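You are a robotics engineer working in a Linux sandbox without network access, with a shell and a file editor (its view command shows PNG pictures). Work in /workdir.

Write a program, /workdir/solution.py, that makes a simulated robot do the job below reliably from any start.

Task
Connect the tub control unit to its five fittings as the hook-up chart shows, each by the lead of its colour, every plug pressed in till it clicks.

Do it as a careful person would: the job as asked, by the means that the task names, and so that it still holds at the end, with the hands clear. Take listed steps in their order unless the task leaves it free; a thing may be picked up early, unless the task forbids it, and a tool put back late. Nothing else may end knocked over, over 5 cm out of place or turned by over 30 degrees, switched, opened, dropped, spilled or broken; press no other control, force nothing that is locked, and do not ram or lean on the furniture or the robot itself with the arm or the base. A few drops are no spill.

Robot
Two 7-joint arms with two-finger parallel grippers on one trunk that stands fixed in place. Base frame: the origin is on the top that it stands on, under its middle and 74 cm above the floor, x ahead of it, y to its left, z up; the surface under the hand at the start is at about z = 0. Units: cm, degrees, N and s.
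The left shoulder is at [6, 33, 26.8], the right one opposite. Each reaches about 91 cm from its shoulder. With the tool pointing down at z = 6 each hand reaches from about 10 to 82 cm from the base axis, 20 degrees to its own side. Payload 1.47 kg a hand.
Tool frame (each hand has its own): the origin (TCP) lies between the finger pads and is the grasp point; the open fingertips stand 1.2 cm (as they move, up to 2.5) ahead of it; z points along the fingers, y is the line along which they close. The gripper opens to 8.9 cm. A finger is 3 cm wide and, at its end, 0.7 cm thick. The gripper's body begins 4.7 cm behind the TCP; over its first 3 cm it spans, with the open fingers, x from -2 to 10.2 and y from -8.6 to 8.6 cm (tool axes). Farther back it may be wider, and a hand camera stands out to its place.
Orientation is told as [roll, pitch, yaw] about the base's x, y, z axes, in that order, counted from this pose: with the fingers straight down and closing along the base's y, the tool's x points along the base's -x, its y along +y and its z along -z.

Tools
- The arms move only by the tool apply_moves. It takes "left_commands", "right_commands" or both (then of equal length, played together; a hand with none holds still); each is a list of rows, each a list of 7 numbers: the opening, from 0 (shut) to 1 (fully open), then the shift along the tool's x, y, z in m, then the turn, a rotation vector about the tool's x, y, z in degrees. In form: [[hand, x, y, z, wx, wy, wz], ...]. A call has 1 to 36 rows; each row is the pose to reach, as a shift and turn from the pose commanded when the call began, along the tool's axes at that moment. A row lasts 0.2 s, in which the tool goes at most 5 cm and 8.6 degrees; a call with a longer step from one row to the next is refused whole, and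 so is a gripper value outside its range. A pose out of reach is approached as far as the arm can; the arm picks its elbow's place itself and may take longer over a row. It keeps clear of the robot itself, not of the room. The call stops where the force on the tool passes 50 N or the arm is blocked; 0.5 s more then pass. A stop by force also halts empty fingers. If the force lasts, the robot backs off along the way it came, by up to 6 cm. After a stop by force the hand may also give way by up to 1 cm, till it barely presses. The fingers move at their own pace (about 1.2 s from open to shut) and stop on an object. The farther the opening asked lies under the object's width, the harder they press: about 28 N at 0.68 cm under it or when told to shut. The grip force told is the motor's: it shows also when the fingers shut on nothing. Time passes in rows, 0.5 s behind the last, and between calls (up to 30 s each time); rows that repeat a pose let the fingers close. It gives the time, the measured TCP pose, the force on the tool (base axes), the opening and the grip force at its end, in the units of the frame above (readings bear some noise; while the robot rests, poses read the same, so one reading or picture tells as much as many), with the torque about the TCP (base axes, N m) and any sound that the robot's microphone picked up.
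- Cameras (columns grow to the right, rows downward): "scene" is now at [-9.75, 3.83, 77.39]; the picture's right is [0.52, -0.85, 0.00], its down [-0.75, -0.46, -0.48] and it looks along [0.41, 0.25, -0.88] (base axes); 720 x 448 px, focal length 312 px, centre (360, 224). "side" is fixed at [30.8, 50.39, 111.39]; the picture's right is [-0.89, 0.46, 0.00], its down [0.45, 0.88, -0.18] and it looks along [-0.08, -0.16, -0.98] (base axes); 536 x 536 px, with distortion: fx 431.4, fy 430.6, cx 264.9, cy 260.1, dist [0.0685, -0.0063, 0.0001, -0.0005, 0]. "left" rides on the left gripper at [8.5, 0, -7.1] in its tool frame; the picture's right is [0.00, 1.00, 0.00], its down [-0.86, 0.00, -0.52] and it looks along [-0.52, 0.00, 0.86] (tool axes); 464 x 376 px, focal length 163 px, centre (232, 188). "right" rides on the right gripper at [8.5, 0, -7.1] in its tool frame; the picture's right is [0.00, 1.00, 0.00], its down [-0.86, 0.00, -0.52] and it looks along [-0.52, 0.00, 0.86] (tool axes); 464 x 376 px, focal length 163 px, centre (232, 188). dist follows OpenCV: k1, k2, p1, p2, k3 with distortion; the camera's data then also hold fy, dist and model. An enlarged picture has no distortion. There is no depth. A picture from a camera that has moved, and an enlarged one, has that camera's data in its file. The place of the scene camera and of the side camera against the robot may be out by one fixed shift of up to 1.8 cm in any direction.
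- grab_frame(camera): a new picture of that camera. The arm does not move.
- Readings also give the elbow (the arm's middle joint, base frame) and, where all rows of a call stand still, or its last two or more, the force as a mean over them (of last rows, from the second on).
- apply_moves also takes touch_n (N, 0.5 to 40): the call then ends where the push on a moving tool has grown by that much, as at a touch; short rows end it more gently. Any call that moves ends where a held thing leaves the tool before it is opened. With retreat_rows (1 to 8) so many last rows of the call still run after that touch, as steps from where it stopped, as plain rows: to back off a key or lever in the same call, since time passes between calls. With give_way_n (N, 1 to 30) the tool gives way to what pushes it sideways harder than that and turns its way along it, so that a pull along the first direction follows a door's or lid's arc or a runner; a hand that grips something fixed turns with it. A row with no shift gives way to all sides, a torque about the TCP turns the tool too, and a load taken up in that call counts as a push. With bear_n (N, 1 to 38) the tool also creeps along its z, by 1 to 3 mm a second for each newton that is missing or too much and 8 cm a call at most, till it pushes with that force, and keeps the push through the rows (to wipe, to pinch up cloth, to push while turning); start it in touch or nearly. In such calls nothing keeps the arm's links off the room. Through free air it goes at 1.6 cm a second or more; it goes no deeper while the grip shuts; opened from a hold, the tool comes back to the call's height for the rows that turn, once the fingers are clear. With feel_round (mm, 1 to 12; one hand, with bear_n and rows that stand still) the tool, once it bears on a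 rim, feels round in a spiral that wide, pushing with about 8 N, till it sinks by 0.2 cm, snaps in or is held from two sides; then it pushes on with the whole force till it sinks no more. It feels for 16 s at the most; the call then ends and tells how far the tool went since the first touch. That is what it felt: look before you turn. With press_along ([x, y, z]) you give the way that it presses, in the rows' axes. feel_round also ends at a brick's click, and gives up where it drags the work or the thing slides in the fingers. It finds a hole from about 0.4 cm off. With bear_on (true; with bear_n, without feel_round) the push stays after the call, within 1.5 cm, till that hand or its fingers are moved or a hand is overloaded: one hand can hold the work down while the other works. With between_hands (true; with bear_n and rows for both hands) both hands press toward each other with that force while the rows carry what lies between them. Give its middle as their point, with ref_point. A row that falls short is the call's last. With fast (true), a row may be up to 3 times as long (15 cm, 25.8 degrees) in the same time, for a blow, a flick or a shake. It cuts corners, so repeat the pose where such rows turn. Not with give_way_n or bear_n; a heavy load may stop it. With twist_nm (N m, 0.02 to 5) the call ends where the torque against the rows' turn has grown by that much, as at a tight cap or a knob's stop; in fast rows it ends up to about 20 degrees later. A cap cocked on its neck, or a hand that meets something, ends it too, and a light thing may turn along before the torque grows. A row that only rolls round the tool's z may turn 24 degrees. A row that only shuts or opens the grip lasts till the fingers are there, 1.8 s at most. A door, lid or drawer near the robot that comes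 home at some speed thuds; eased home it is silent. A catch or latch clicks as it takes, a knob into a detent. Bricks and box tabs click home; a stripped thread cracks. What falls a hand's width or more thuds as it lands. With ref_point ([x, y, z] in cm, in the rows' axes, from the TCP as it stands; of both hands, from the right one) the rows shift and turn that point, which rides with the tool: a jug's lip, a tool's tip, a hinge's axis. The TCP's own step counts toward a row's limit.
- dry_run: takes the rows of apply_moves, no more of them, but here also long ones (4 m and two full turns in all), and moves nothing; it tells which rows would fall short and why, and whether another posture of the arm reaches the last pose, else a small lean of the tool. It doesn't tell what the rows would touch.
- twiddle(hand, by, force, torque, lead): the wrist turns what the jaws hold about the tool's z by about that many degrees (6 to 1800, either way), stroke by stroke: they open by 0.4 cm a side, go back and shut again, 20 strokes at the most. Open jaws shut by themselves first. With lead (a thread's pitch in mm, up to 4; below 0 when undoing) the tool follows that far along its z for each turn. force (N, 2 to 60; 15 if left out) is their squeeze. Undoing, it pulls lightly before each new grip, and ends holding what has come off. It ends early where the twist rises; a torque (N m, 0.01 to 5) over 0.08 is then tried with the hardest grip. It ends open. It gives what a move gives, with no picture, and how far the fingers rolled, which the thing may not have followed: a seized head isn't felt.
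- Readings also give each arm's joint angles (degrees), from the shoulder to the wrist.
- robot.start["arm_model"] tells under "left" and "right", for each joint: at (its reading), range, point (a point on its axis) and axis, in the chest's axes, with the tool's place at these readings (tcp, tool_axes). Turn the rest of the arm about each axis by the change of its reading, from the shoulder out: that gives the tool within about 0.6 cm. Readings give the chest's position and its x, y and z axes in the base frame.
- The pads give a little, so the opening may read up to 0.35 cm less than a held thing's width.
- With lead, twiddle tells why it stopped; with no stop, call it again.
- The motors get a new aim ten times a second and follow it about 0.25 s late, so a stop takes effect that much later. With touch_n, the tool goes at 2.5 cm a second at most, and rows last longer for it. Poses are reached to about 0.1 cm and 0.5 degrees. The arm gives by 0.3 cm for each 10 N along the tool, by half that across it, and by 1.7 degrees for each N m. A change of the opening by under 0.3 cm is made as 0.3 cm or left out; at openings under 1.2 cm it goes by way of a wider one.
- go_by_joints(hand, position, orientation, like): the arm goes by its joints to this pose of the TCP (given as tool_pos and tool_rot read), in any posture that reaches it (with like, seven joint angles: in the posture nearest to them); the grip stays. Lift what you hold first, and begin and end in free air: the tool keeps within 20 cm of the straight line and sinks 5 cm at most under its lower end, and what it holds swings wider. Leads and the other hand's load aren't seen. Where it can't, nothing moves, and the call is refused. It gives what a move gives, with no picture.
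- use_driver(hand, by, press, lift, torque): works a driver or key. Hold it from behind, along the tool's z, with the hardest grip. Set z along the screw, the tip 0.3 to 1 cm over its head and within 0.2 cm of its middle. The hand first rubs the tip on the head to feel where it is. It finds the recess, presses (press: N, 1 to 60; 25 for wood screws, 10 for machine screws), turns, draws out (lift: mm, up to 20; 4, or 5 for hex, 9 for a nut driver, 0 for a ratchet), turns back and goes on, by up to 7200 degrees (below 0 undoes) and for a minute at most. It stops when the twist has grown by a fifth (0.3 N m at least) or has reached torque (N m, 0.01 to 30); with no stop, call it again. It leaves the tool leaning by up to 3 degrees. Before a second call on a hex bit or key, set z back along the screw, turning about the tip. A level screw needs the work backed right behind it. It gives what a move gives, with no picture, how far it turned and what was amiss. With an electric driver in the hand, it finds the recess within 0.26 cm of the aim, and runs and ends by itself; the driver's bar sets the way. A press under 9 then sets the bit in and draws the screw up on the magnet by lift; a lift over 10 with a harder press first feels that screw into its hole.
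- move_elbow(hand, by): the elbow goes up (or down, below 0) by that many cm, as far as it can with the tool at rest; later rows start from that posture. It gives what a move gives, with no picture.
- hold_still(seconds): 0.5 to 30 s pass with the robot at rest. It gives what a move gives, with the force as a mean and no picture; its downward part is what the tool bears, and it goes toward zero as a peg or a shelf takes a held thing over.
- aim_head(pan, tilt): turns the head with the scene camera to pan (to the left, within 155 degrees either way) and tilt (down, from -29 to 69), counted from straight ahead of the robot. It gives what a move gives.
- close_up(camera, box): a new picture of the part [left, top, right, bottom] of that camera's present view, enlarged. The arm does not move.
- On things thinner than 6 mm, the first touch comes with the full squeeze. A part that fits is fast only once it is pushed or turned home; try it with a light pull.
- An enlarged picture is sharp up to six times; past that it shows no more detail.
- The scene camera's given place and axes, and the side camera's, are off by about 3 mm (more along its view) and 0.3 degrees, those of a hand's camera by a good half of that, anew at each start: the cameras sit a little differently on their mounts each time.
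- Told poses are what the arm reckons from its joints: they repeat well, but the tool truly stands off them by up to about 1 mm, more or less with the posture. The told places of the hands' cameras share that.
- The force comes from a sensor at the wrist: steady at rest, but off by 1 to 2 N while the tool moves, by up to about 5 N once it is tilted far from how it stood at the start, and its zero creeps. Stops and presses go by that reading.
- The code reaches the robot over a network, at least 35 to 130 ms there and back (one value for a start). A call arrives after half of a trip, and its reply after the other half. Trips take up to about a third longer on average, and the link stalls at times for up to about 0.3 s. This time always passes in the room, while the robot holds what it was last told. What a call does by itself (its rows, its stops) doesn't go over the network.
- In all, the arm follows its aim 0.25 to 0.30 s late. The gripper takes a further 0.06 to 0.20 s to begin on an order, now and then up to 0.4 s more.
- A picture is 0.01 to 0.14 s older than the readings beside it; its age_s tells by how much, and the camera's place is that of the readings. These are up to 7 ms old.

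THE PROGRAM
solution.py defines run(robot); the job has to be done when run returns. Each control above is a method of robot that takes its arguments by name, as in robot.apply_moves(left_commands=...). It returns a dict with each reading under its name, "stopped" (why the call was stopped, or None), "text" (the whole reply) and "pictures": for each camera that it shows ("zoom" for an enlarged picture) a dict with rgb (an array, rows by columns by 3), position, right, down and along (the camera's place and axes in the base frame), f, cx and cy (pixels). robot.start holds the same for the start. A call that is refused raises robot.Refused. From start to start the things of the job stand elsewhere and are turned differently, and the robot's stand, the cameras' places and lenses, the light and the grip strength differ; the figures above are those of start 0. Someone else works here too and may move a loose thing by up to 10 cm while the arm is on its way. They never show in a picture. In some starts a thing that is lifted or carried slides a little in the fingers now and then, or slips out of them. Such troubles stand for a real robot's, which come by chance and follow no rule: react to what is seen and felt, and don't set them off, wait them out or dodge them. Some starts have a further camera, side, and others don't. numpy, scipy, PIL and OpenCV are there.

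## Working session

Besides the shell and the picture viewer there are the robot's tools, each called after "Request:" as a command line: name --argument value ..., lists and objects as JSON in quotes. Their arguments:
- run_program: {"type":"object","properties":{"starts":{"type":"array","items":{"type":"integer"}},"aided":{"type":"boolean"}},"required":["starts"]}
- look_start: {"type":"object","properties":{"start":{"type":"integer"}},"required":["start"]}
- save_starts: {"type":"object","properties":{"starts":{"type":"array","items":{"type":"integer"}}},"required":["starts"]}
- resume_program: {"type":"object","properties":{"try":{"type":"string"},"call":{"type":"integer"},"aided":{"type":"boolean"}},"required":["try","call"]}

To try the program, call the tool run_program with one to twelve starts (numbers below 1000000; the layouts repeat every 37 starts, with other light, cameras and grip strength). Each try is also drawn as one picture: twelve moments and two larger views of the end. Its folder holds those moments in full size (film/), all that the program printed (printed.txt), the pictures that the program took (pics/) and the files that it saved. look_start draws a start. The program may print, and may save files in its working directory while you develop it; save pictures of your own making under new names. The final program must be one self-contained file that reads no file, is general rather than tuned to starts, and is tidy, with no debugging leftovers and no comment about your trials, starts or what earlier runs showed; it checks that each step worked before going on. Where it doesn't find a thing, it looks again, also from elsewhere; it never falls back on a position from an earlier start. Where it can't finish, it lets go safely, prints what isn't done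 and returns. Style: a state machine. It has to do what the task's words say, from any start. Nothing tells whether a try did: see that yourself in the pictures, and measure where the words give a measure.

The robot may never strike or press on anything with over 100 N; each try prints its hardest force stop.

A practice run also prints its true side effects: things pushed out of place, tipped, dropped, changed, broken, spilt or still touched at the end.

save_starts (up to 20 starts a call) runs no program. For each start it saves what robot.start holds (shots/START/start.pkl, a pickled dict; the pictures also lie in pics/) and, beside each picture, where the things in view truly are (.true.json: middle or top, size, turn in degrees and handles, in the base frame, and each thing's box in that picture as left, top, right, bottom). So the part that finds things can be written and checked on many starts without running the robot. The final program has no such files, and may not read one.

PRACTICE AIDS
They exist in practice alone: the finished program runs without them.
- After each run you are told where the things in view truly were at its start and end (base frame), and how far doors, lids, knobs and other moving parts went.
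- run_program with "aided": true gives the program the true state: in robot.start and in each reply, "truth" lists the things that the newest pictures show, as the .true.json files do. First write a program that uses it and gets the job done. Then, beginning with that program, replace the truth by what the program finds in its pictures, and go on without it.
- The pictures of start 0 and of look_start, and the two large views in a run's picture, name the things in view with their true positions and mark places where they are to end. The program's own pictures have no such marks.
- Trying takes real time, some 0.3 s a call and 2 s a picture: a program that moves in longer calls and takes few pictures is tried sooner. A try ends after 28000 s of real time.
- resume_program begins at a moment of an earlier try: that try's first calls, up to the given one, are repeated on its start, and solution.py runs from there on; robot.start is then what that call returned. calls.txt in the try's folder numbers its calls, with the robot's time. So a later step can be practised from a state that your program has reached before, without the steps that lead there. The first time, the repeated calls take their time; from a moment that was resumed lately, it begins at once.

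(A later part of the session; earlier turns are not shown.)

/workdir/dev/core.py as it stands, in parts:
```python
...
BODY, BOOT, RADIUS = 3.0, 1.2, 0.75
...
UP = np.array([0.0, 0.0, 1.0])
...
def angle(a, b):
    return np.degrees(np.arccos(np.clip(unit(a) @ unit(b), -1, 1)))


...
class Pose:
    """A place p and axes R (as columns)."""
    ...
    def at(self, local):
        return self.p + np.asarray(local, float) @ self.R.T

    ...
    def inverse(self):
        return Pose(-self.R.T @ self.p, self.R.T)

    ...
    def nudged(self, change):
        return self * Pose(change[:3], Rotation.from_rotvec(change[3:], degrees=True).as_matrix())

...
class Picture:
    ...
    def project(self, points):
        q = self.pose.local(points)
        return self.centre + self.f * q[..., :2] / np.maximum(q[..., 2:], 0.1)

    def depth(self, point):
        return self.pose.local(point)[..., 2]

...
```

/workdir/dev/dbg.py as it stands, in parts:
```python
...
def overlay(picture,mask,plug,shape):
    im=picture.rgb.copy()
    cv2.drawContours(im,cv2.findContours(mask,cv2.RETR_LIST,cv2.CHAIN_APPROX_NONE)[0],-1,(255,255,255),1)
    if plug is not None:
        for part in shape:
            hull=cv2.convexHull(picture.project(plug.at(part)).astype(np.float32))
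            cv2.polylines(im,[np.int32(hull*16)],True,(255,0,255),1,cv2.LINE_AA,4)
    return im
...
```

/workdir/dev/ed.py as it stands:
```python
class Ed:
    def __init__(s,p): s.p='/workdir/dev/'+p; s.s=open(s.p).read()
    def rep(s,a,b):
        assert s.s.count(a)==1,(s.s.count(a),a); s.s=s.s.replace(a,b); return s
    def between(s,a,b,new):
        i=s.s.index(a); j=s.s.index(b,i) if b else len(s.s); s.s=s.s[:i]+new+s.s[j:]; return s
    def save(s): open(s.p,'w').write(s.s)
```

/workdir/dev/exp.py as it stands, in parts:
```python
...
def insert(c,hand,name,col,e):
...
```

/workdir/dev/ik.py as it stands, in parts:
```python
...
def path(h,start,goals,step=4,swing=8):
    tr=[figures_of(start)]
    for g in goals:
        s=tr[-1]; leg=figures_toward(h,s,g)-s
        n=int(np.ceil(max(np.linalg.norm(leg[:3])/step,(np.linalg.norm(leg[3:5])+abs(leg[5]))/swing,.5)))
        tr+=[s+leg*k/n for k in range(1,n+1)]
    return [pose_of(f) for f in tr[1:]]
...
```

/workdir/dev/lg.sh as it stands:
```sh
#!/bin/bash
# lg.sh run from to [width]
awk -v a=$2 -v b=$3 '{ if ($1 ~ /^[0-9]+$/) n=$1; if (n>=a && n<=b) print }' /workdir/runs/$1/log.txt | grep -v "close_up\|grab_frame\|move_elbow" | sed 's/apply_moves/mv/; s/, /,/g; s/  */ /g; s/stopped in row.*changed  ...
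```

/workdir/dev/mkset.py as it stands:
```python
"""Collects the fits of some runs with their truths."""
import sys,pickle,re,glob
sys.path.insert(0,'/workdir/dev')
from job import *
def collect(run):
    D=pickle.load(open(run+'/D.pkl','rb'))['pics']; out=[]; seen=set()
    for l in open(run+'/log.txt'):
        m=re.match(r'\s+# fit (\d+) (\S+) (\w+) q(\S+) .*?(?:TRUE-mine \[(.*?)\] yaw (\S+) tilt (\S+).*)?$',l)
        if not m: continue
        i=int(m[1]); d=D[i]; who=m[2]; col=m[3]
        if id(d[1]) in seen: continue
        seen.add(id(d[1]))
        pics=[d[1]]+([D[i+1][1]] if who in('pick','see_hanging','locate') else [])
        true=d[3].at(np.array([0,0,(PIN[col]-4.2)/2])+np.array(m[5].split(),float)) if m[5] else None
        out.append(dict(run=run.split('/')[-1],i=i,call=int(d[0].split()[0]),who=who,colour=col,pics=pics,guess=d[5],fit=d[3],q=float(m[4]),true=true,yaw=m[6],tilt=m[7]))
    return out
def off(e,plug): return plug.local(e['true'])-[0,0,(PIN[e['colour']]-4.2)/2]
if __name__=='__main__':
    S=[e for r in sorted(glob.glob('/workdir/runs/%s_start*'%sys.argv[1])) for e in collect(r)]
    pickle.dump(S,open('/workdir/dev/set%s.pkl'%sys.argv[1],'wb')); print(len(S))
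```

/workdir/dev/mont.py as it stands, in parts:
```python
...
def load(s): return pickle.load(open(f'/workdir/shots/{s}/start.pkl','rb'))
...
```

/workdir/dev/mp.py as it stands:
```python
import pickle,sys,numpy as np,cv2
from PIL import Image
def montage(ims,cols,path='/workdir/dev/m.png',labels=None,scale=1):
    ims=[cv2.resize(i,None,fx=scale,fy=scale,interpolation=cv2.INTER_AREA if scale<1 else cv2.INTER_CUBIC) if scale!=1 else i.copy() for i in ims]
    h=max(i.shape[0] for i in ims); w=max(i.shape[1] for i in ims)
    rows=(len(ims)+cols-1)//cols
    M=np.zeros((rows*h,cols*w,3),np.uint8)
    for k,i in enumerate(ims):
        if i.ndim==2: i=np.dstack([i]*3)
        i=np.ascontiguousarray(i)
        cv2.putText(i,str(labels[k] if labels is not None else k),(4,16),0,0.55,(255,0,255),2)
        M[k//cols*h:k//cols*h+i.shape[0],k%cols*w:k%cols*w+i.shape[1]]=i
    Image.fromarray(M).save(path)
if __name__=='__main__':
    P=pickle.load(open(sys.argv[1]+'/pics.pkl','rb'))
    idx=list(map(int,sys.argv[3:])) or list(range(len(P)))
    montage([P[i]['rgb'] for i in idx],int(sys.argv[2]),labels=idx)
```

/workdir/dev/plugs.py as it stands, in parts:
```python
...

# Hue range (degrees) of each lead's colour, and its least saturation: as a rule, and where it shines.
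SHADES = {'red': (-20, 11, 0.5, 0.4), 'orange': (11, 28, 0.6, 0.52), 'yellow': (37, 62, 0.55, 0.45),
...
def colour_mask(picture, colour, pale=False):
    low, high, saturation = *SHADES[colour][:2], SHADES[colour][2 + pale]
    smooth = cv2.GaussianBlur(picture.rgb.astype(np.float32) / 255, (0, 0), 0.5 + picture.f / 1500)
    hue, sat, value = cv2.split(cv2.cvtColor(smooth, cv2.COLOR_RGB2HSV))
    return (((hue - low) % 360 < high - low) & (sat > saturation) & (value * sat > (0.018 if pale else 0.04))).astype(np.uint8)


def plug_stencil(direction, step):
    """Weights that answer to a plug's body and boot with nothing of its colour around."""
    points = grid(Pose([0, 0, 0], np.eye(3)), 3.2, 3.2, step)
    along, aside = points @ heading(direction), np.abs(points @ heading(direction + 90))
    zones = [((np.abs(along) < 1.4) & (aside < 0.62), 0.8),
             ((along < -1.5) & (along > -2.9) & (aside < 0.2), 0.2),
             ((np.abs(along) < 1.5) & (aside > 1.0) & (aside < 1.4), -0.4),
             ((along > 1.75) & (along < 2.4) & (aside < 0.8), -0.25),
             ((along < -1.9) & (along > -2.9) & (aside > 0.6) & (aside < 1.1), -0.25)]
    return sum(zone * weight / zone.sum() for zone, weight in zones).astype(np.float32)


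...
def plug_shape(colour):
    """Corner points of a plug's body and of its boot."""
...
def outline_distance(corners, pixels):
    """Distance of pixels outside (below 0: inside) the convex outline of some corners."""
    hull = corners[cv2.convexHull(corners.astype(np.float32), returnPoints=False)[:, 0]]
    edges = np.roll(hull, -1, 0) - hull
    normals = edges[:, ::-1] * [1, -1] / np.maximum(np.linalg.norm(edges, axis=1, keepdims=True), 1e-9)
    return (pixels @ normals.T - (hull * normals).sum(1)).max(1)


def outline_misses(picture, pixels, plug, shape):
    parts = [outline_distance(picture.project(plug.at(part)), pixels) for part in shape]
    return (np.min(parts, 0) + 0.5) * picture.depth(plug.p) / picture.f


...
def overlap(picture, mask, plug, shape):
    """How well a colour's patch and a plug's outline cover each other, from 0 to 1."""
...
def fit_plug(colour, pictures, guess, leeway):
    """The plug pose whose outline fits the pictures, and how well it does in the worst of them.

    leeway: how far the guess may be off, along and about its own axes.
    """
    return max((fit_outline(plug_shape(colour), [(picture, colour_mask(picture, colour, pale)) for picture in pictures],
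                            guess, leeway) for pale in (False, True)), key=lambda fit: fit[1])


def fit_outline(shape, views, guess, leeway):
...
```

```bash
cd /workdir; dev/lg.sh 028_start1 40 100 200; echo; dev/lg.sh 028_start1 300 400 200
```

```text
44 mv t72.9 | r n16 p[31.52,-17.13,19.24] F[0.2,-0.1,-0.6] w8.88 q[0,-27,5,154,44,71,55] 
 # fit 2 see_hanging red q0.91 mid [33.21 -9.9 11.09] ax [-0.08 0.02 -1. ] wide -132 d [ 0.06 0.03 -0.4 ] [-2. -4. -8.] TRUE-mine [-0.02 0.01 -0.01] yaw -154.0 tilt 5 (mine 5)
49 mv t76.5 | r n11 p[36.52,-13.21,12.64] F[0.3,-0.1,-1.1] w4.99 q[4,8,8,131,36,74,39] 
50 mv t78.3 | r n6 p[33.77,-10.32,12.93] F[0.1,-0.3,-0.6] w4.99 q[7,4,10,135,39,71,40] 
51 mv t80.1 | r n2 p[33.77,-10.32,12.92] F[0.2,-0.4,-0.6] w1.49 q[7,4,10,135,39,71,40] 
 # fit 4 has_slid red q0.93 mid [33.04 -9.69 11.04] ax [-0.08 0.02 -1. ] wide -135 d [-0.24 -0.01 0.06] [-0. -0. 0.] TRUE-mine [ 0.32 -0.03 -0.08] yaw -154.0 tilt 5 (mine 5)
 # fit 5 has_slid red q0.79 mid [33.03 -9.66 11.4 ] ax [ 0.07 -0.13 -0.99] wide -135 d [-0.3 -0.01 0.71] [-0. 12. 0.] TRUE-mine [ 0.33 -0.02 0.35] yaw -154.0 tilt 5 (mine 8)
 # fit 6 has_slid red q0.93 mid [33.04 -9.69 11.04] ax [-0.08 0.03 -1. ] wide -135 d [-0.25 -0.01 -0.94] [-0. -0. 0.] TRUE-mine [ 0.32 -0.03 -0.08] yaw -154.0 tilt 5 (mine 5)
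 # [52 t80 r244] let_hang red
53 mv t85.8 | l n23 p[31.9,-10.11,27.49] F[0.3,-0.1,0.0] w1.49 q[-20,-29,70,122,33,54,-14] | r n23 p[39.61,-25.78,45.97] F[-0.2,0.0,-0.1] w1.49 q[-2,-32,15,111,-5,88,47] 
54 mv t87.4 | l n2 p[31.9,-10.1,27.49] F[0.2,-0.1,0.1] w5.04 q[-20,-29,70,122,33,54,-14] 
55 mv t89.0 | l n5 p[30.51,-2.35,32.51] F[0.1,0.4,0.1] w5.04 q[-7,-40,48,127,35,66,-22] 
57 hold_still t100.8 
 # [57 t101 r322] take red
58 mv t103.6 | l n11 p[31.78,-6.73,31.58] F[0.3,-0.2,0.5] w8.88 q[16,-24,33,130,33,48,55] 
59 mv t107.2 | l n15 p[33.05,-11.12,30.69] F[0.1,0.2,0.2] w8.88 q[10,-18,40,130,54,40,111] 
64 mv t111.7 | l n16 p[42.84,-15.81,27.81] F[0.4,0.1,0.1] w8.88 q[13,35,38,76,20,78,83] 
 # fit 7 see_hanging red q0.93 mid [ 36.14 -20.89 16.82] ax [ 0.11 -0.25 -0.96] wide -147 d [ 0.01 -0.12 -0.24] [-5. 5. 21.] TRUE-mine [ 0.09 -0.03 -0.06] yaw 34.0 tilt 16 (mine 16)
69 mv t114.8 | l n8 p[38.71,-16.9,18.05] F[0.4,-0.1,-0.2] w4.99 q[3,26,48,113,47,38,58] 
70 mv t116.6 | l n6 p[36.32,-19.96,18.55] F[0.3,0.1,0.0] w4.99 q[7,27,48,112,47,35,60] 
71 mv t118.4 | l n2 p[36.32,-19.96,18.54] F[0.4,0.2,0.0] w1.49 q[7,27,48,112,47,35,60] 
 # fit 9 has_slid red q0.93 mid [ 36.06 -21.12 16.78] ax [ 0.11 -0.24 -0.96] wide -35 d [-0.24 0.02 0.08] [-0. 1. 0.] TRUE-mine [ 0.23 0.05 -0.15] yaw 34.0 tilt 16 (mine 16)
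 # fit 10 has_slid red q0.69 mid [ 36.02 -20.82 17.58] ax [ 0.09 -0.28 -0.96] wide -35 d [-0.13 0.01 0.23] [-0. -2. -0.] TRUE-mine [0.14 0.05 0.69] yaw 34.0 tilt 16 (mine 17)
 # fit 11 has_slid red q0.93 mid [ 36.05 -21.12 16.78] ax [ 0.11 -0.24 -0.96] wide -35 d [-0.24 0.02 -0.92] [-0. 1. 0.] TRUE-mine [ 0.23 0.05 -0.15] yaw 34.0 tilt 16 (mine 16)
 # [72 t118 r381] plug_port red
73 mv t121.7 | l n12 p[34.57,5.09,29.48] F[-0.0,0.5,-0.2] w1.49 q[-10,8,40,102,23,100,45] | r n12 p[36.36,-14.48,29.31] F[0.0,0.1,-0.6] w1.49 q[0,-14,7,125,36,90,55] 
76 mv t126.6 | l n12 p[34.52,32.62,29.44] F[0.4,0.4,-0.1] w1.49 q[-26,-4,20,112,7,112,9] | r n12 p[36.32,12.99,29.51] F[0.4,-0.0,-0.4] w1.49 q[18,9,26,104,39,66,83] 
79 mv t131.1 | l n11 p[18.75,34.16,15.6] F[0.4,0.1,-0.5] w1.49 q[-12,-49,25,165,3,86,-24] | r n11 p[28.82,15.94,20.34] F[0.2,-0.2,-0.7] w1.49 q[24,7,32,122,50,45,80] 
 # fit 12 has_slid red q0.91 mid [28.49 16.54 18.44] ax [-0. 0. -1.] wide -150 d [-0.09 -0.01 0.03] [-0. 0. 0.] TRUE-mine [ 0.17 -0.02 -0.06] yaw -169.0 tilt 0 (mine 0)
 # fit 13 has_slid red q0.75 mid [28.79 16. 19.05] ax [-0.01 0.02 -1. ] wide -150 d [ 0.52 -0. 0.41] [ 0. -1. 0.] TRUE-mine [-0.43 -0.04 0.56] yaw -169.0 tilt 0 (mine 1)
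 # fit 14 has_slid red q0.91 mid [28.49 16.54 18.43] ax [-0. 0.01 -1. ] wide -150 d [-0.09 -0.01 -0.97] [-0. -0. 0.] TRUE-mine [ 0.17 -0.02 -0.07] yaw -169.0 tilt 0 (mine 0)
 # fit 15 has_slid red q0.93 mid [18.82 34.32 13.56] ax [-0.03 0.12 -0.99] wide -115 d [0.17 0.02 0.12] [ 0. -16. 0.] TRUE-mine [-0.15 -0.04 -0.02] yaw -52.0 tilt 9 (mine 7)
 # fit 16 has_slid red q0.70 mid [19. 34.15 14.43] ax [ 0.19 0.01 -0.98] wide -115 d [0.57 0.01 0.32] [-0. -1. -0.] TRUE-mine [-0.5 -0.03 0.76] yaw -52.0 tilt 9 (mine 11)
 # fit 17 has_slid red q0.93 mid [18.82 34.32 13.56] ax [-0.03 0.12 -0.99] wide -115 d [ 0.17 0.02 -0.87] [ 0. -16. 0.] TRUE-mine [-0.15 -0.04 -0.02] yaw -52.0 tilt 9 (mine 7)
 # SETBACK the plug has slid in the fingers
 # [81 t131 r442] recover red
 # [81 t131 r442] let_hang red
82 mv t134.8 | l n11 p[34.66,32.67,29.38] F[0.5,0.2,0.1] w1.49 q[-31,-4,25,112,8,112,8] | r n11 p[36.37,12.99,29.42] F[0.1,-0.2,-0.4] w1.49 q[18,9,26,104,39,66,83] 
83 mv t137.8 | l n12 p[34.58,5.15,29.39] F[0.7,-0.2,-0.2] w1.49 q[-10,8,41,103,23,100,44] | r n12 p[36.22,-14.47,29.32] F[0.1,-0.4,-0.5] w1.49 q[1,-14,7,126,36,90,55] 
84 mv t142.4 | l n20 p[31.85,-10.2,27.54] F[0.4,-0.0,-0.3] w1.49 q[6,26,48,90,18,88,65] | r n20 p[39.56,-25.94,45.92] F[0.0,0.1,0.1] w1.49 q[-3,-33,16,111,-4,87,46] 
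85 mv t143.9 | l n2 p[31.85,-10.2,27.53] F[0.4,0.0,-0.2] w4.97 q[6,26,48,90,18,88,65] 
86 mv t145.5 | l n5 p[30.57,-2.27,32.46] F[0.2,0.4,0.1] w4.97 q[-7,9,48,98,26,98,56] 
88 hold_still t156.9 
 # [88 t157 r579] take red
89 mv t161.7 | l n21 p[33.01,-11.19,30.68] F[0.3,0.2,0.1] w8.88 q[-6,-23,53,129,62,46,107] 
94 hold_still t168.1 
99 mv t172.6 | l n16 p[43.5,-15.79,27.69] F[0.3,0.1,-0.0] w8.88 q[6,41,52,74,9,77,89] 

 # fit 67 has_slid green q0.88 mid [ 35.07 -21.94 14.71] ax [ 0.09 0.06 -0.99] wide -35 d [-0.23 0.02 0.1 ] [-0. 2. -0.] TRUE-mine [ 0.16 0.08 -0.06] yaw 40.0 tilt 4 (mine 6)
 # fit 68 has_slid green q0.66 mid [ 35.16 -21.76 15.53] ax [ 0.05 0.01 -1. ] wide -35 d [0.02 0.02 0.3 ] [-0. -1. -0.] TRUE-mine [-0.01 0.07 0.73] yaw 40.0 tilt 4 (mine 3)
 # fit 69 has_slid green q0.88 mid [ 35.06 -21.94 14.71] ax [ 0.09 0.06 -0.99] wide -35 d [-0.23 0.02 -0.89] [-0. 2. -0.] TRUE-mine [ 0.17 0.08 -0.06] yaw 40.0 tilt 4 (mine 6)
 # [300 t516 r2065] let_hang green
301 mv t521.1 | l n21 p[37.92,-4.21,41.88] F[0.7,-0.1,-0.2] w1.49 q[47,8,13,77,-19,99,103] | r n21 p[30.98,-20.87,23.52] F[-0.3,0.3,-0.2] w1.49 q[15,-43,21,152,-4,68,88] 
302 mv t522.7 | r n2 p[30.98,-20.87,23.52] F[-0.3,0.2,-0.1] w5.04 q[15,-43,21,152,-4,68,88] 
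303 mv t524.3 | r n5 p[29.5,-28.67,28.47] F[-0.4,-0.3,0.0] w5.04 q[14,-55,10,152,-10,79,76] 
305 hold_still t535.9 
 # [305 t536 r2147] take green
306 mv t539.7 | r n16 p[43.39,-12.19,26.67] F[0.1,-0.0,-0.1] w8.83 q[17,17,-1,91,22,106,33] 
311 mv t544.2 | r n16 p[32.11,-15.15,20.16] F[-0.2,0.2,-0.7] w8.83 q[12,-27,-4,153,42,67,61] 
 # fit 70 see_hanging green q0.92 mid [33.65 -8.15 11.78] ax [-0.08 -0.19 -0.98] wide -44 d [-0.06 -0.06 -0.35] [-9. -2. 0.] TRUE-mine [ 0.02 0.01 -0.01] yaw 74.0 tilt 12 (mine 12)
316 mv t547.9 | r n11 p[37.06,-10.98,13.95] F[0.1,-0.0,-0.7] w5.04 q[18,8,1,125,28,75,54] 
317 mv t549.7 | r n6 p[34.21,-8.18,13.66] F[0.1,-0.2,-0.4] w5.04 q[21,6,4,129,31,72,56] 
318 mv t551.4 | r n2 p[34.21,-8.19,13.65] F[0.1,-0.3,-0.4] w1.49 q[21,6,4,129,31,72,56] 
 # fit 72 has_slid green q0.90 mid [33.49 -7.99 11.7 ] ax [-0.07 -0.2 -0.98] wide -135 d [-0.22 -0.01 0.05] [-0. 1. -0.] TRUE-mine [ 0.22 -0.02 -0.06] yaw 74.0 tilt 12 (mine 12)
 # fit 73 has_slid green q0.66 mid [33.98 -8.26 12.59] ax [-0.11 -0.16 -0.98] wide -135 d [0.39 0. 0.19] [ 0. -2. 0.] TRUE-mine [-0.31 -0.02 0.8 ] yaw 74.0 tilt 12 (mine 11)
 # fit 74 has_slid green q0.90 mid [33.49 -7.99 11.7 ] ax [-0.07 -0.2 -0.98] wide -135 d [-0.23 -0.01 -0.95] [-0. 1. -0.] TRUE-mine [ 0.23 -0.02 -0.06] yaw 74.0 tilt 12 (mine 12)
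 # [319 t551 r2195] plug_port green
320 mv t555.0 | l n13 p[34.58,5.18,29.39] F[0.5,0.1,-0.2] w1.49 q[27,6,1,102,26,102,41] | r n13 p[36.26,-14.48,29.41] F[0.0,0.1,-0.6] w1.49 q[13,-14,-4,126,34,89,57] 
323 mv t559.4 | l n10 p[34.55,28.25,29.41] F[0.6,0.3,-0.2] w1.49 q[13,-4,-12,113,10,110,16] | r n10 p[36.33,8.55,29.41] F[0.2,0.3,-0.8] w1.49 q[26,3,13,110,42,70,77] 
326 mv t563.5 | l n9 p[18.41,29.97,17.55] F[0.6,-0.1,-0.5] w1.49 q[22,-44,-7,161,-3,91,9] | r n9 p[28.92,11.56,20.33] F[-0.2,0.2,-1.0] w1.49 q[32,1,19,128,53,49,75] 
 # fit 75 has_slid green q0.89 mid [28.73 11.92 18.48] ax [-0.09 0.16 -0.98] wide -150 d [ 0.17 -0.02 -0.03] [ 0. -10. 0.] TRUE-mine [ 0.09 -0.01 0.08] yaw 58.0 tilt 0 (mine 10)
 # fit 76 has_slid green q0.67 mid [28.92 11.59 19.24] ax [-0.02 0.03 -1. ] wide -150 d [ 0.55 -0.01 0.21] [-0. -2. 0.] TRUE-mine [-0.4 -0.02 0.86] yaw 58.0 tilt 0 (mine 2)
 # fit 77 has_slid green q0.90 mid [28.68 12.01 18.43] ax [-0.11 0.2 -0.97] wide -150 d [ 0.07 -0.01 -0.98] [ 0. -13. 0.] TRUE-mine [ 0.23 -0.01 0.01] yaw 58.0 tilt 0 (mine 13)
 # SETBACK the plug has slid in the right hand
 # [327 t564 r2249] recover green
 # [327 t564 r2249] let_hang green
328 mv t566.4 | l n9 p[34.62,28.1,29.38] F[0.7,-0.3,0.5] w1.49 q[16,-4,-16,113,10,110,16] | r n9 p[36.3,8.54,29.37] F[-0.1,-0.1,-0.6] w1.49 q[25,3,13,110,42,70,77] 
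329 mv t569.0 | l n10 p[34.47,5.18,29.41] F[0.5,-0.6,0.1] w1.49 q[28,6,-1,102,26,102,41] | r n10 p[36.39,-14.5,29.4] F[-0.1,-0.7,-0.7] w1.49 q[15,-14,-6,126,34,88,57] 
330 mv t574.0 | l n22 p[37.84,-4.26,41.86] F[0.5,0.1,-0.1] w1.49 q[56,8,3,77,-18,99,102] | r n22 p[30.89,-20.88,23.5] F[0.2,-0.1,-1.0] w1.49 q[10,-23,-10,142,29,86,48] 
331 mv t575.7 | r n2 p[30.89,-20.89,23.51] F[0.2,-0.1,-0.8] w4.97 q[10,-23,-10,142,29,86,48] 
332 mv t577.3 | r n5 p[29.56,-28.65,28.54] F[-0.3,-0.6,-0.6] w4.97 q[4,-26,-17,135,20,99,44] 
334 hold_still t588.7 
 # [334 t589 r2359] take green
335 mv t591.9 | r n13 p[43.37,-12.24,26.58] F[0.2,-0.2,-0.4] w8.88 q[19,17,-3,92,22,105,32] 
340 mv t596.4 | r n16 p[32.15,-15.33,19.91] F[-0.1,-0.0,-0.8] w8.88 q[17,-26,-8,153,40,66,62] 
 # fit 78 see_hanging green q0.91 mid [34.84 -8.8 12.44] ax [-0.17 0.28 -0.95] wide -49 d [-0.15 -0.05 -0.27] [14. 13. 2.] TRUE-mine [0.04 0. 0.09] yaw 60.0 tilt 19 (mine 19)
345 mv t600.3 | r n12 p[38.29,-12.31,12.77] F[0.1,0.0,-1.0] w4.97 q[18,19,-11,123,47,87,24] 
346 mv t602.1 | r n6 p[35.56,-9.67,14.01] F[0.1,-0.4,-0.9] w4.97 q[20,13,-10,128,48,84,26] 
347 mv t603.9 | r n2 p[35.55,-9.66,14.01] F[0.1,-0.5,-0.9] w1.49 q[20,13,-10,128,48,84,26] 
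 # fit 80 has_slid green q0.87 mid [34.55 -8.49 12.45] ax [-0.2 0.31 -0.93] wide -135 d [-0.39 -0. 0.09] [ 0. -3. 0.] TRUE-mine [ 0.51 0.05 -0.08] yaw 60.0 tilt 19 (mine 22)
 # fit 81 has_slid green q0.73 mid [34.53 -8.53 12.93] ax [-0.02 0.13 -0.99] wide -135 d [-0.53 0.01 0.62] [ 0. 12. 0.] TRUE-mine [0.33 0.05 0.51] yaw 60.0 tilt 19 (mine 8)
 # fit 82 has_slid green q0.87 mid [34.55 -8.48 12.45] ax [-0.2 0.3 -0.93] wide -135 d [-0.4 -0. -0.91] [ 0. -3. 0.] TRUE-mine [ 0.52 0.05 -0.08] yaw 60.0 tilt 19 (mine 21)
 # [348 t604 r2412] plug_port green
349 mv t607.5 | l n13 p[34.51,5.16,29.4] F[0.4,-0.3,-0.0] w1.49 q[36,6,-9,102,27,102,40] | r n13 p[36.35,-14.56,29.43] F[-0.1,-0.3,-0.6] w1.49 q[18,-14,-10,126,34,88,57] 
352 mv t611.9 | l n10 p[34.59,28.23,29.44] F[0.5,0.1,-0.2] w1.49 q[22,-5,-20,113,10,110,17] | r n10 p[36.35,8.59,29.23] F[0.1,0.3,-0.8] w1.49 q[31,3,7,110,42,70,77] 
355 mv t616.0 | l n9 p[18.41,29.98,17.62] F[0.4,-0.5,-0.3] w1.49 q[27,-44,-12,160,-6,91,12] | r n9 p[28.84,11.48,20.34] F[-0.0,-0.0,-1.0] w1.49 q[37,0,14,129,53,49,75] 
 # fit 83 has_slid green q0.91 mid [28.63 11.9 18.49] ax [-0.1 0.2 -0.98] wide -150 d [ 0.11 -0.02 -0.03] [ 0. -13. 0.] TRUE-mine [ 0.12 -0.01 0.09] yaw 44.0 tilt 1 (mine 13)
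 # fit 84 has_slid green q0.67 mid [28.86 11.5 19.44] ax [-0.02 0.05 -1. ] wide -150 d [ 0.57 -0.02 0.02] [-0. -3. 0.] TRUE-mine [-0.46 -0.02 1.07] yaw 44.0 tilt 1 (mine 3)
 # fit 85 has_slid green q0.91 mid [28.61 11.92 18.48] ax [-0.09 0.19 -0.98] wide -150 d [ 0.08 -0.02 -1.02] [ 0. -12. 0.] TRUE-mine [ 0.14 -0.01 0.08] yaw 44.0 tilt 1 (mine 12)
 # SETBACK the plug has slid in the right hand
 # [356 t616 r2461] recover green
 # [356 t616 r2461] let_hang green
357 mv t619.0 | l n9 p[34.53,28.15,29.48] F[0.9,-0.4,0.2] w1.49 q[23,-5,-22,113,10,110,17] | r n9 p[36.39,8.58,29.45] F[0.1,-0.4,-0.6] w1.49 q[30,3,8,110,42,71,78] 
358 mv t622.4 | l n10 p[34.51,5.25,29.27] F[0.4,-0.5,-0.1] w1.49 q[34,6,-7,102,27,102,40] | r n10 p[36.25,-14.45,29.23] F[-0.1,-0.3,-0.9] w1.49 q[20,-14,-11,126,33,88,58] 
359 mv t627.3 | l n22 p[37.79,-4.25,41.93] F[0.4,-0.3,-0.1] w1.49 q[61,8,-3,77,-17,99,101] | r n22 p[30.99,-20.84,23.46] F[-0.0,-0.1,-0.7] w1.49 q[14,-23,-14,142,28,84,49] 
360 mv t628.9 | r n2 p[30.99,-20.84,23.46] F[-0.1,-0.1,-0.7] w4.97 q[14,-23,-14,142,28,84,49] 
361 mv t630.5 | r n5 p[29.52,-28.68,28.58] F[-0.3,-0.4,-0.4] w4.97 q[10,-28,-22,136,19,98,46] 
363 hold_still t642.2 
 # [363 t642 r2590] take green
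364 mv t645.3 | r n13 p[43.33,-12.2,26.54] F[0.1,-0.3,-0.6] w8.88 q[10,17,8,92,20,104,34] 
369 mv t649.9 | r n16 p[34.79,-6.68,26.44] F[0.0,-0.0,-0.7] w8.88 q[11,-22,9,139,47,68,72] 
374 hold_still t656.2 
 # fit 86 see_hanging green q0.28 mid [34.28 0.01 15.7 ] ax [ 0.49 -0.19 -0.85] wide -9 d [-0.24 -0.51 0.36] [-32. 4. -34.] TRUE-mine [-7.99 -0.38 4.73] yaw 66.0 tilt 20 (mine 32)
 # SETBACK the hanging plug was not seen well enough
 # [378 t656 r2663] recover green
379 mv t658.7 | r n5 p[35.67,-9.58,32.05] F[-0.1,-0.0,-0.8] w8.88 q[9,-24,5,132,43,78,75] 
 # [379 t659 r2670] take green
380 go_by_joints t660.6 | r n0 p[38.02,-35.1,36.08] F[-0.1,0.0,-0.2] w8.88 q[-3,-30,0,123,0,87,16] 
381 mv t664.4 | l n16 p[35.35,-2.59,41.85] F[0.5,-0.4,-0.2] w1.49 q[62,9,-4,74,-14,107,125] 
382 mv t667.1 | r n11 p[43.42,-12.16,26.57] F[0.1,-0.0,-0.5] w8.88 q[7,18,11,92,19,104,35] 
387 mv t671.9 | r n16 p[32.35,-14.8,19.58] F[-0.3,-0.1,-0.8] w8.88 q[2,-25,6,152,46,69,57] 
 # fit 88 see_hanging green q0.90 mid [35.35 -8.46 12.32] ax [-0.31 0.14 -0.94] wide -41 d [-0.11 -0.02 -0.19] [ 7. 13. 16.] TRUE-mine [0.05 0.03 0.06] yaw 91.0 tilt 20 (mine 20)
392 mv t675.8 | r n12 p[38.75,-11.94,12.63] F[0.1,0.1,-1.2] w4.97 q[3,23,6,117,39,88,39] 
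393 mv t677.6 | r n6 p[36.3,-9.19,13.8] F[0.2,-0.3,-0.5] w4.97 q[5,18,8,122,42,86,41] 
394 mv t679.8 | r n2 p[36.3,-9.18,13.81] F[0.1,-0.5,-0.7] w1.49 q[5,18,8,122,42,85,42] 
 # fit 90 has_slid green q0.88 mid [35.12 -8.23 12.33] ax [-0.34 0.17 -0.92] wide -135 d [-0.36 -0.03 0.02] [-0. -2. -0.] TRUE-mine [ 0.3 0.01 -0.01] yaw 91.0 tilt 20 (mine 23)
 # fit 91 has_slid green q0.69 mid [35.38 -8.41 12.92] ax [-0.32 0.16 -0.93] wide -135 d [-0.27 -0.01 0.36] [ 0. -1. 0.] TRUE-mine [0.2 0. 0.65] yaw 91.0 tilt 20 (mine 21)
 # fit 92 has_slid green q0.88 mid [35.12 -8.23 12.33] ax [-0.35 0.17 -0.92] wide -135 d [-0.37 -0.03 -0.98] [-0. -3. -0.] TRUE-mine [ 0.31 0.01 -0.01] yaw 91.0 tilt 20 (mine 23)
 # [395 t680 r2744] plug_port green
396 mv t684.0 | l n16 p[34.57,5.2,29.45] F[0.2,-0.1,-0.1] w1.49 q[40,6,-14,102,27,103,40] | r n16 p[36.41,-14.36,29.39] F[-0.0,-0.1,-0.8] w1.49 q[2,-14,5,125,36,90,55] 
399 mv t688.3 | l n10 p[34.43,28.18,29.28] F[0.3,0.2,-0.0] w1.49 q[26,-5,-25,113,9,110,17] | r n10 p[36.26,8.54,29.38] F[0.4,0.4,-0.7] w1.49 q[16,3,22,110,42,70,77] 
```

```bash
cd /workdir; python3 - <<'E'
import sys,pickle
sys.path.insert(0,'dev')
from mkset import *
from dbg import *
from mp import montage
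D=pickle.load(open('runs/028_start1/D.pkl','rb'))['pics']
ims=[]
for i in (72,75,83,9,15,12):
    d=D[i]
    m=max((colour_mask(d[1],d[4],k) for k in (0,1)),key=lambda m:overlap(d[1],m,d[3],plug_shape(d[4])))
    im=overlay(d[1],m,d[3],plug_shape(d[4]))
    g=(255*(d[1].rgb/255.)**0.6).astype(np.uint8)
    ims.append(np.concatenate([g[40:330,170:300],im[40:330,170:300]],1))
montage(ims,3,scale=2)
E
```

```text
(no output)
```

View /workdir/dev/m.png

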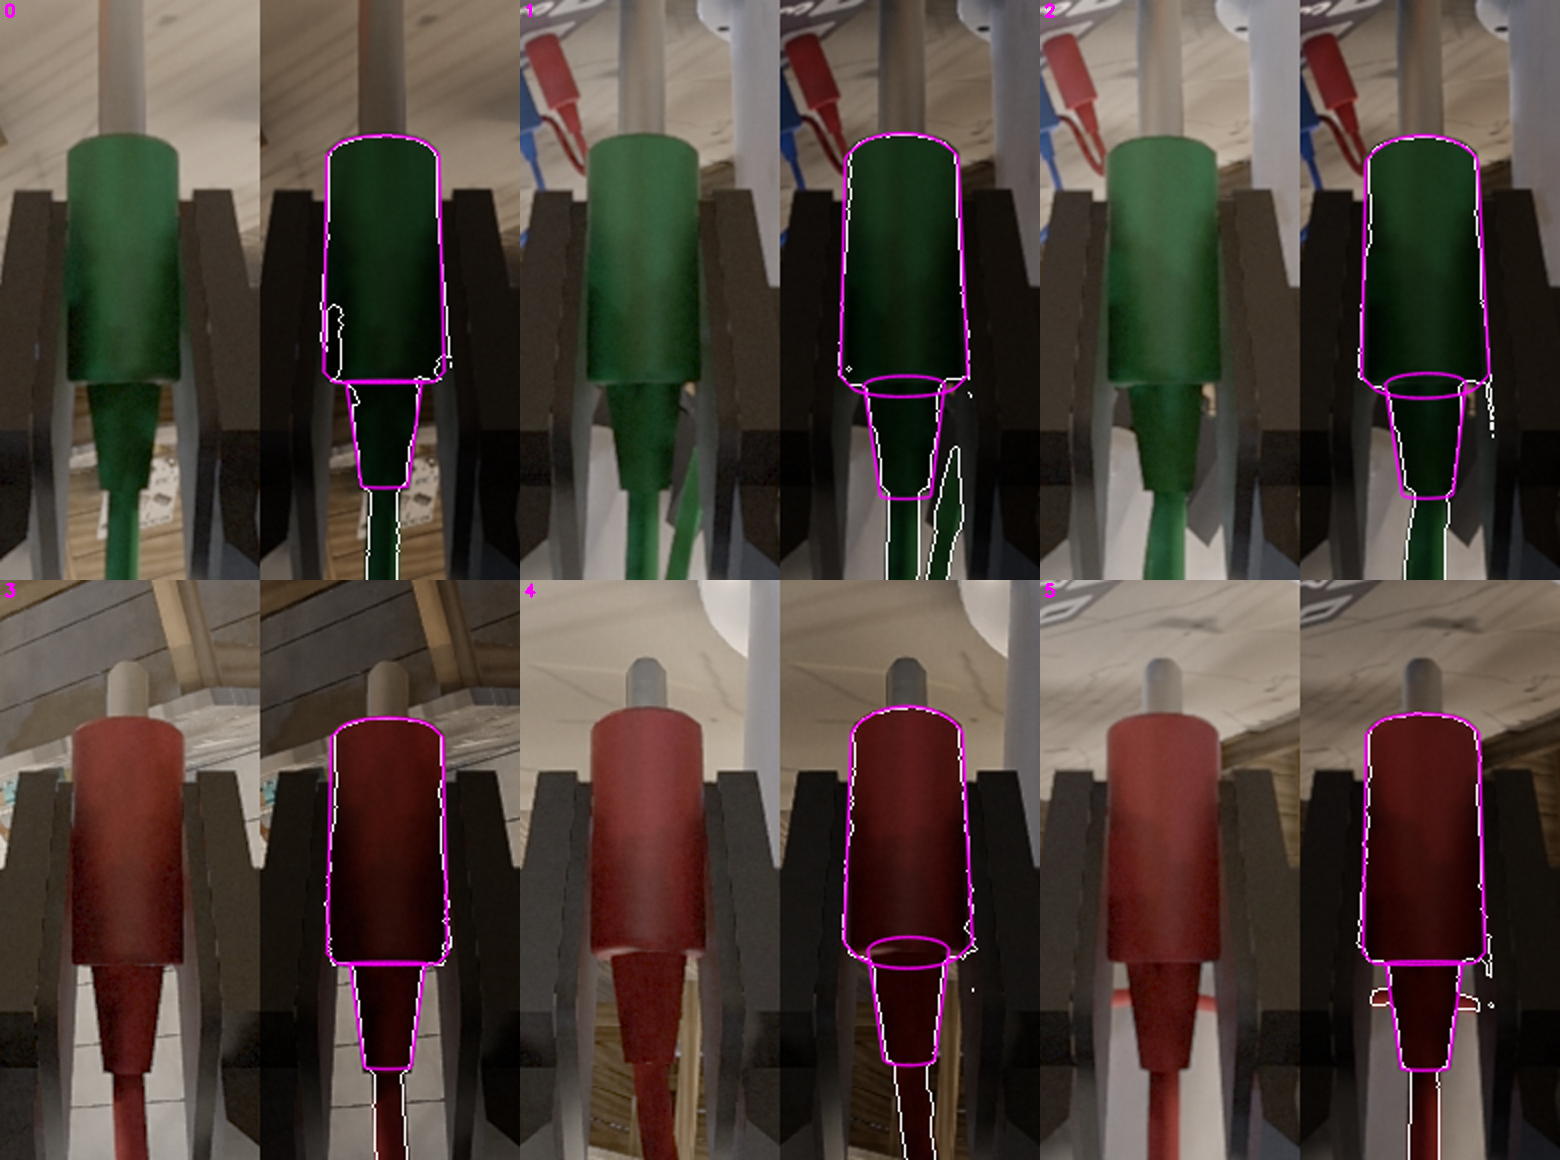

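```bash
cd /workdir; python3 - <<'E'
import sys
sys.path.insert(0,'dev')
from ed import Ed
e=Ed('plugs.py')
e.between("# Hue range","def plug_stencil",'''# Each lead's colour as a range of hue (degrees), a least saturation and a least chroma:
# as a rule, where it shines and, if that differs, deep in the shade.
SHADES = {'red': ((-20, 11, 0.5, 0.04), (-20, 11, 0.4, 0.018)),
          'orange': ((11, 28, 0.6, 0.04), (11, 28, 0.52, 0.018), (-2, 28, 0.74, 0.04)),
          'yellow': ((37, 62, 0.55, 0.04), (37, 62, 0.45, 0.018), (24, 62, 0.66, 0.04)),
          'green': ((80, 170, 0.25, 0.04), (80, 170, 0.15, 0.018)),
          'blue': ((200, 260, 0.33, 0.04), (200, 260, 0.14, 0.018))}


def colour_mask(picture, shade):
    low, high, saturation, chroma = shade
    smooth = cv2.GaussianBlur(picture.rgb.astype(np.float32) / 255, (0, 0), 0.5 + picture.f / 1500)
    hue, sat, value = cv2.split(cv2.cvtColor(smooth, cv2.COLOR_RGB2HSV))
    return (((hue - low) % 360 < high - low) & (sat > saturation) & (value * sat > chroma)).astype(np.uint8)


''')
e.rep('''    return max((fit_outline(plug_shape(colour), [(picture, colour_mask(picture, colour, pale)) for picture in pictures],
                            guess, leeway) for pale in (False, True)), key=lambda fit: fit[1])''','''    return max((fit_outline(plug_shape(colour), [(picture, colour_mask(picture, shade)) for picture in pictures],
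                            guess, leeway) for shade in SHADES[colour]), key=lambda fit: fit[1])''')
e.save()
E
cat > dev/t3.py <<'E'
import sys,pickle,time
sys.path.insert(0,'dev')
from mkset import *
from dbg import *
S=pickle.load(open('dev/set028.pkl','rb'))
def snapped(picture, plug, shape, reach, mode):
    """Pixels of the sharpest change of colour near a plug's outline."""
    im=cv2.GaussianBlur(picture.rgb.astype(np.float32),(0,0),1.0)
    if mode==0: im=np.sqrt(im+4)
    elif mode==1: im=np.log(im+10); im=im-0.6*im.mean(2,keepdims=True)
    elif mode==2: im=np.sqrt(im+4); im=im-0.6*im.mean(2,keepdims=True)
    drawn=np.zeros(im.shape[:2],np.uint8)
    P=[];N=[]
    hulls=[picture.project(plug.at(part)) for part in shape]
    for k,c in enumerate(hulls):
        h=c[cv2.convexHull(c.astype(np.float32),returnPoints=False)[:,0]]
        for a,b in zip(h,np.roll(h,-1,0)):
            L=np.linalg.norm(b-a); n=int(round(L/2))
            if n<1: continue
            p=a+(b-a)*((np.arange(n)+.5)/n)[:,None]; ok=outline_distance(hulls[1-k],p)>1
            P+=list(p[ok]); N+=[(b-a)[::-1]*[1,-1]/L]*ok.sum()
    P=np.array(P);N=np.array(N)
    r=reach*picture.f/picture.depth(plug.p); t=np.arange(-r,r+.01,0.25)
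    uv=(P[:,None]+t[None,:,None]*N[:,None]).astype(np.float32)
    v=cv2.remap(im,uv[...,0],uv[...,1],cv2.INTER_LINEAR)
    g=np.linalg.norm(v[:,4:]-v[:,:-4],axis=2); g=cv2.blur(g,(1,3)); i=g.argmax(1)
    ok=(i>0)&(i<g.shape[1]-1)
    return (P+(t[i+2]-0.5)[:,None]*N)[ok]
def refine(pic,guess,plug,leeway,shape,mode):
    middle = Pose([0, 0, -BODY / 2], np.eye(3)); leeway=np.array(leeway,float)
    posed=lambda s:(guess*middle).nudged(s*leeway)*middle.inverse()
    d=(guess*middle).inverse()*(plug*middle); s=np.r_[d.p,Rotation.from_matrix(d.R).as_rotvec(degrees=True)]/leeway
    for reach in (0.13,0.08):
        px=snapped(pic,posed(s),shape,reach,mode)
        def res(s):
            m=outline_misses(pic,px,posed(s),shape)/0.015
            return np.r_[s*0.1,np.sign(m)*np.sqrt(np.log1p(m**2)*10/len(px))]
        s=least_squares(res,s,max_nfev=25,ftol=1e-4).x
    return posed(s)
E=[e for e in S if e['who']=='has_slid' and e['true'] is not None]
R={}
for e in E:
    p=e['pics'][0]; col=e['colour']
    d=e['guess'].inverse()*e['fit']; rv=Rotation.from_matrix(d.R).as_rotvec(degrees=True)
    narrow=abs(rv[0])>abs(rv[1])
    lee=[0.01, 0.8, 0.8, 8, 0.1, 0.1] if narrow else [0.8, 0.01, 0.8, 0.1, 8, 0.1]
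    plug,q=fit_plug(col,[p],e['guess'],lee)
    out=[]
    for pl in [plug]+[refine(p,e['guess'],plug,lee,plug_shape(col),m) for m in (0,1,2)]:
        o=off(e,pl); rot=Rotation.from_matrix(e['guess'].R.T@pl.R).as_rotvec(degrees=True)[0 if narrow else 1]
        out.append([o[1 if narrow else 0],o[2],rot])
    R.setdefault(col,[]).append((out,q,abs(float(e['tilt'])-angle(e['guess'].z,-UP))<3 and np.abs(off(e,e['guess'])).max()<0.3,e['run'],e['call']))
pickle.dump(R,open('/tmp/R.pkl','wb'))
for col,L in R.items():
    A=np.array([l[0] for l in L if l[2]]); print(col,len(A),len(L),'qmin %.2f'%min(l[1] for l in L))
    for m in range(4): print('  ',m,'mean',A[:,m].mean(0),'sd',A[:,m].std(0),'max',np.abs(A[:,m]).max(0))
E
time python3 dev/t3.py
```

```text
red 42 43 qmin 0.89
   0 mean [ 0.15 -0.04 -0.6 ] sd [0.12 0.06 1.62] max [0.48 0.15 5.82]
   1 mean [ 0.14 -0.06 -1.05] sd [0.11 0.06 1.48] max [0.42 0.19 5.95]
   2 mean [ 0.29 -0.1  -1.57] sd [0.15 0.07 1.47] max [0.68 0.22 4.92]
   3 mean [ 0.15 -0.06 -1.24] sd [0.11 0.06 1.49] max [0.43 0.2  6.01]
blue 38 40 qmin 0.79
   0 mean [0.07 0.   1.98] sd [0.12 0.06 3.  ] max [0.35 0.16 8.37]
   1 mean [-0.04 -0.    2.29] sd [0.13 0.06 3.86] max [ 0.38  0.12 11.08]
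   2 mean [-0.06 -0.03  5.07] sd [0.14 0.07 4.78] max [ 0.38  0.18 13.34]
   3 mean [-0.03 -0.01  2.61] sd [0.1  0.07 4.24] max [ 0.38  0.16 12.31]
green 47 48 qmin 0.79
   0 mean [ 0.16 -0.02 -1.36] sd [0.18 0.08 4.2 ] max [ 0.62  0.19 14.32]
   1 mean [ 0.14 -0.03 -1.34] sd [0.19 0.07 1.76] max [0.76 0.19 6.11]
   2 mean [ 0.29 -0.07 -1.46] sd [0.21 0.07 1.74] max [0.77 0.24 7.2 ]
   3 mean [ 0.16 -0.03 -1.12] sd [0.18 0.07 1.65] max [0.77 0.19 6.42]
orange 40 51 qmin 0.83
   0 mean [ 0.02  0.04 -1.04] sd [0.25 0.11 4.58] max [ 0.81  0.43 11.24]
   1 mean [ 0.07 -0.   -1.86] sd [0.17 0.07 2.64] max [0.65 0.3  8.06]
   2 mean [ 0.26 -0.05 -3.08] sd [0.21 0.08 2.7 ] max [ 0.71  0.29 10.23]
   3 mean [ 0.08  0.   -2.02] sd [0.16 0.07 3.22] max [0.63 0.22 9.09]
yellow 14 14 qmin 0.90
   0 mean [ 0.17 -0.02  1.04] sd [0.04 0.03 1.07] max [0.29 0.1  2.17]
   1 mean [ 0.11 -0.02 -0.37] sd [0.04 0.04 0.49] max [0.17 0.12 1.11]
   2 mean [ 0.34 -0.09 -2.23] sd [0.07 0.04 0.88] max [0.44 0.19 4.17]
   3 mean [ 0.13 -0.02 -0.38] sd [0.05 0.04 0.79] max [0.21 0.13 1.85]
real	0m46.433s
user	0m47.554s
sys	0m2.484s
```

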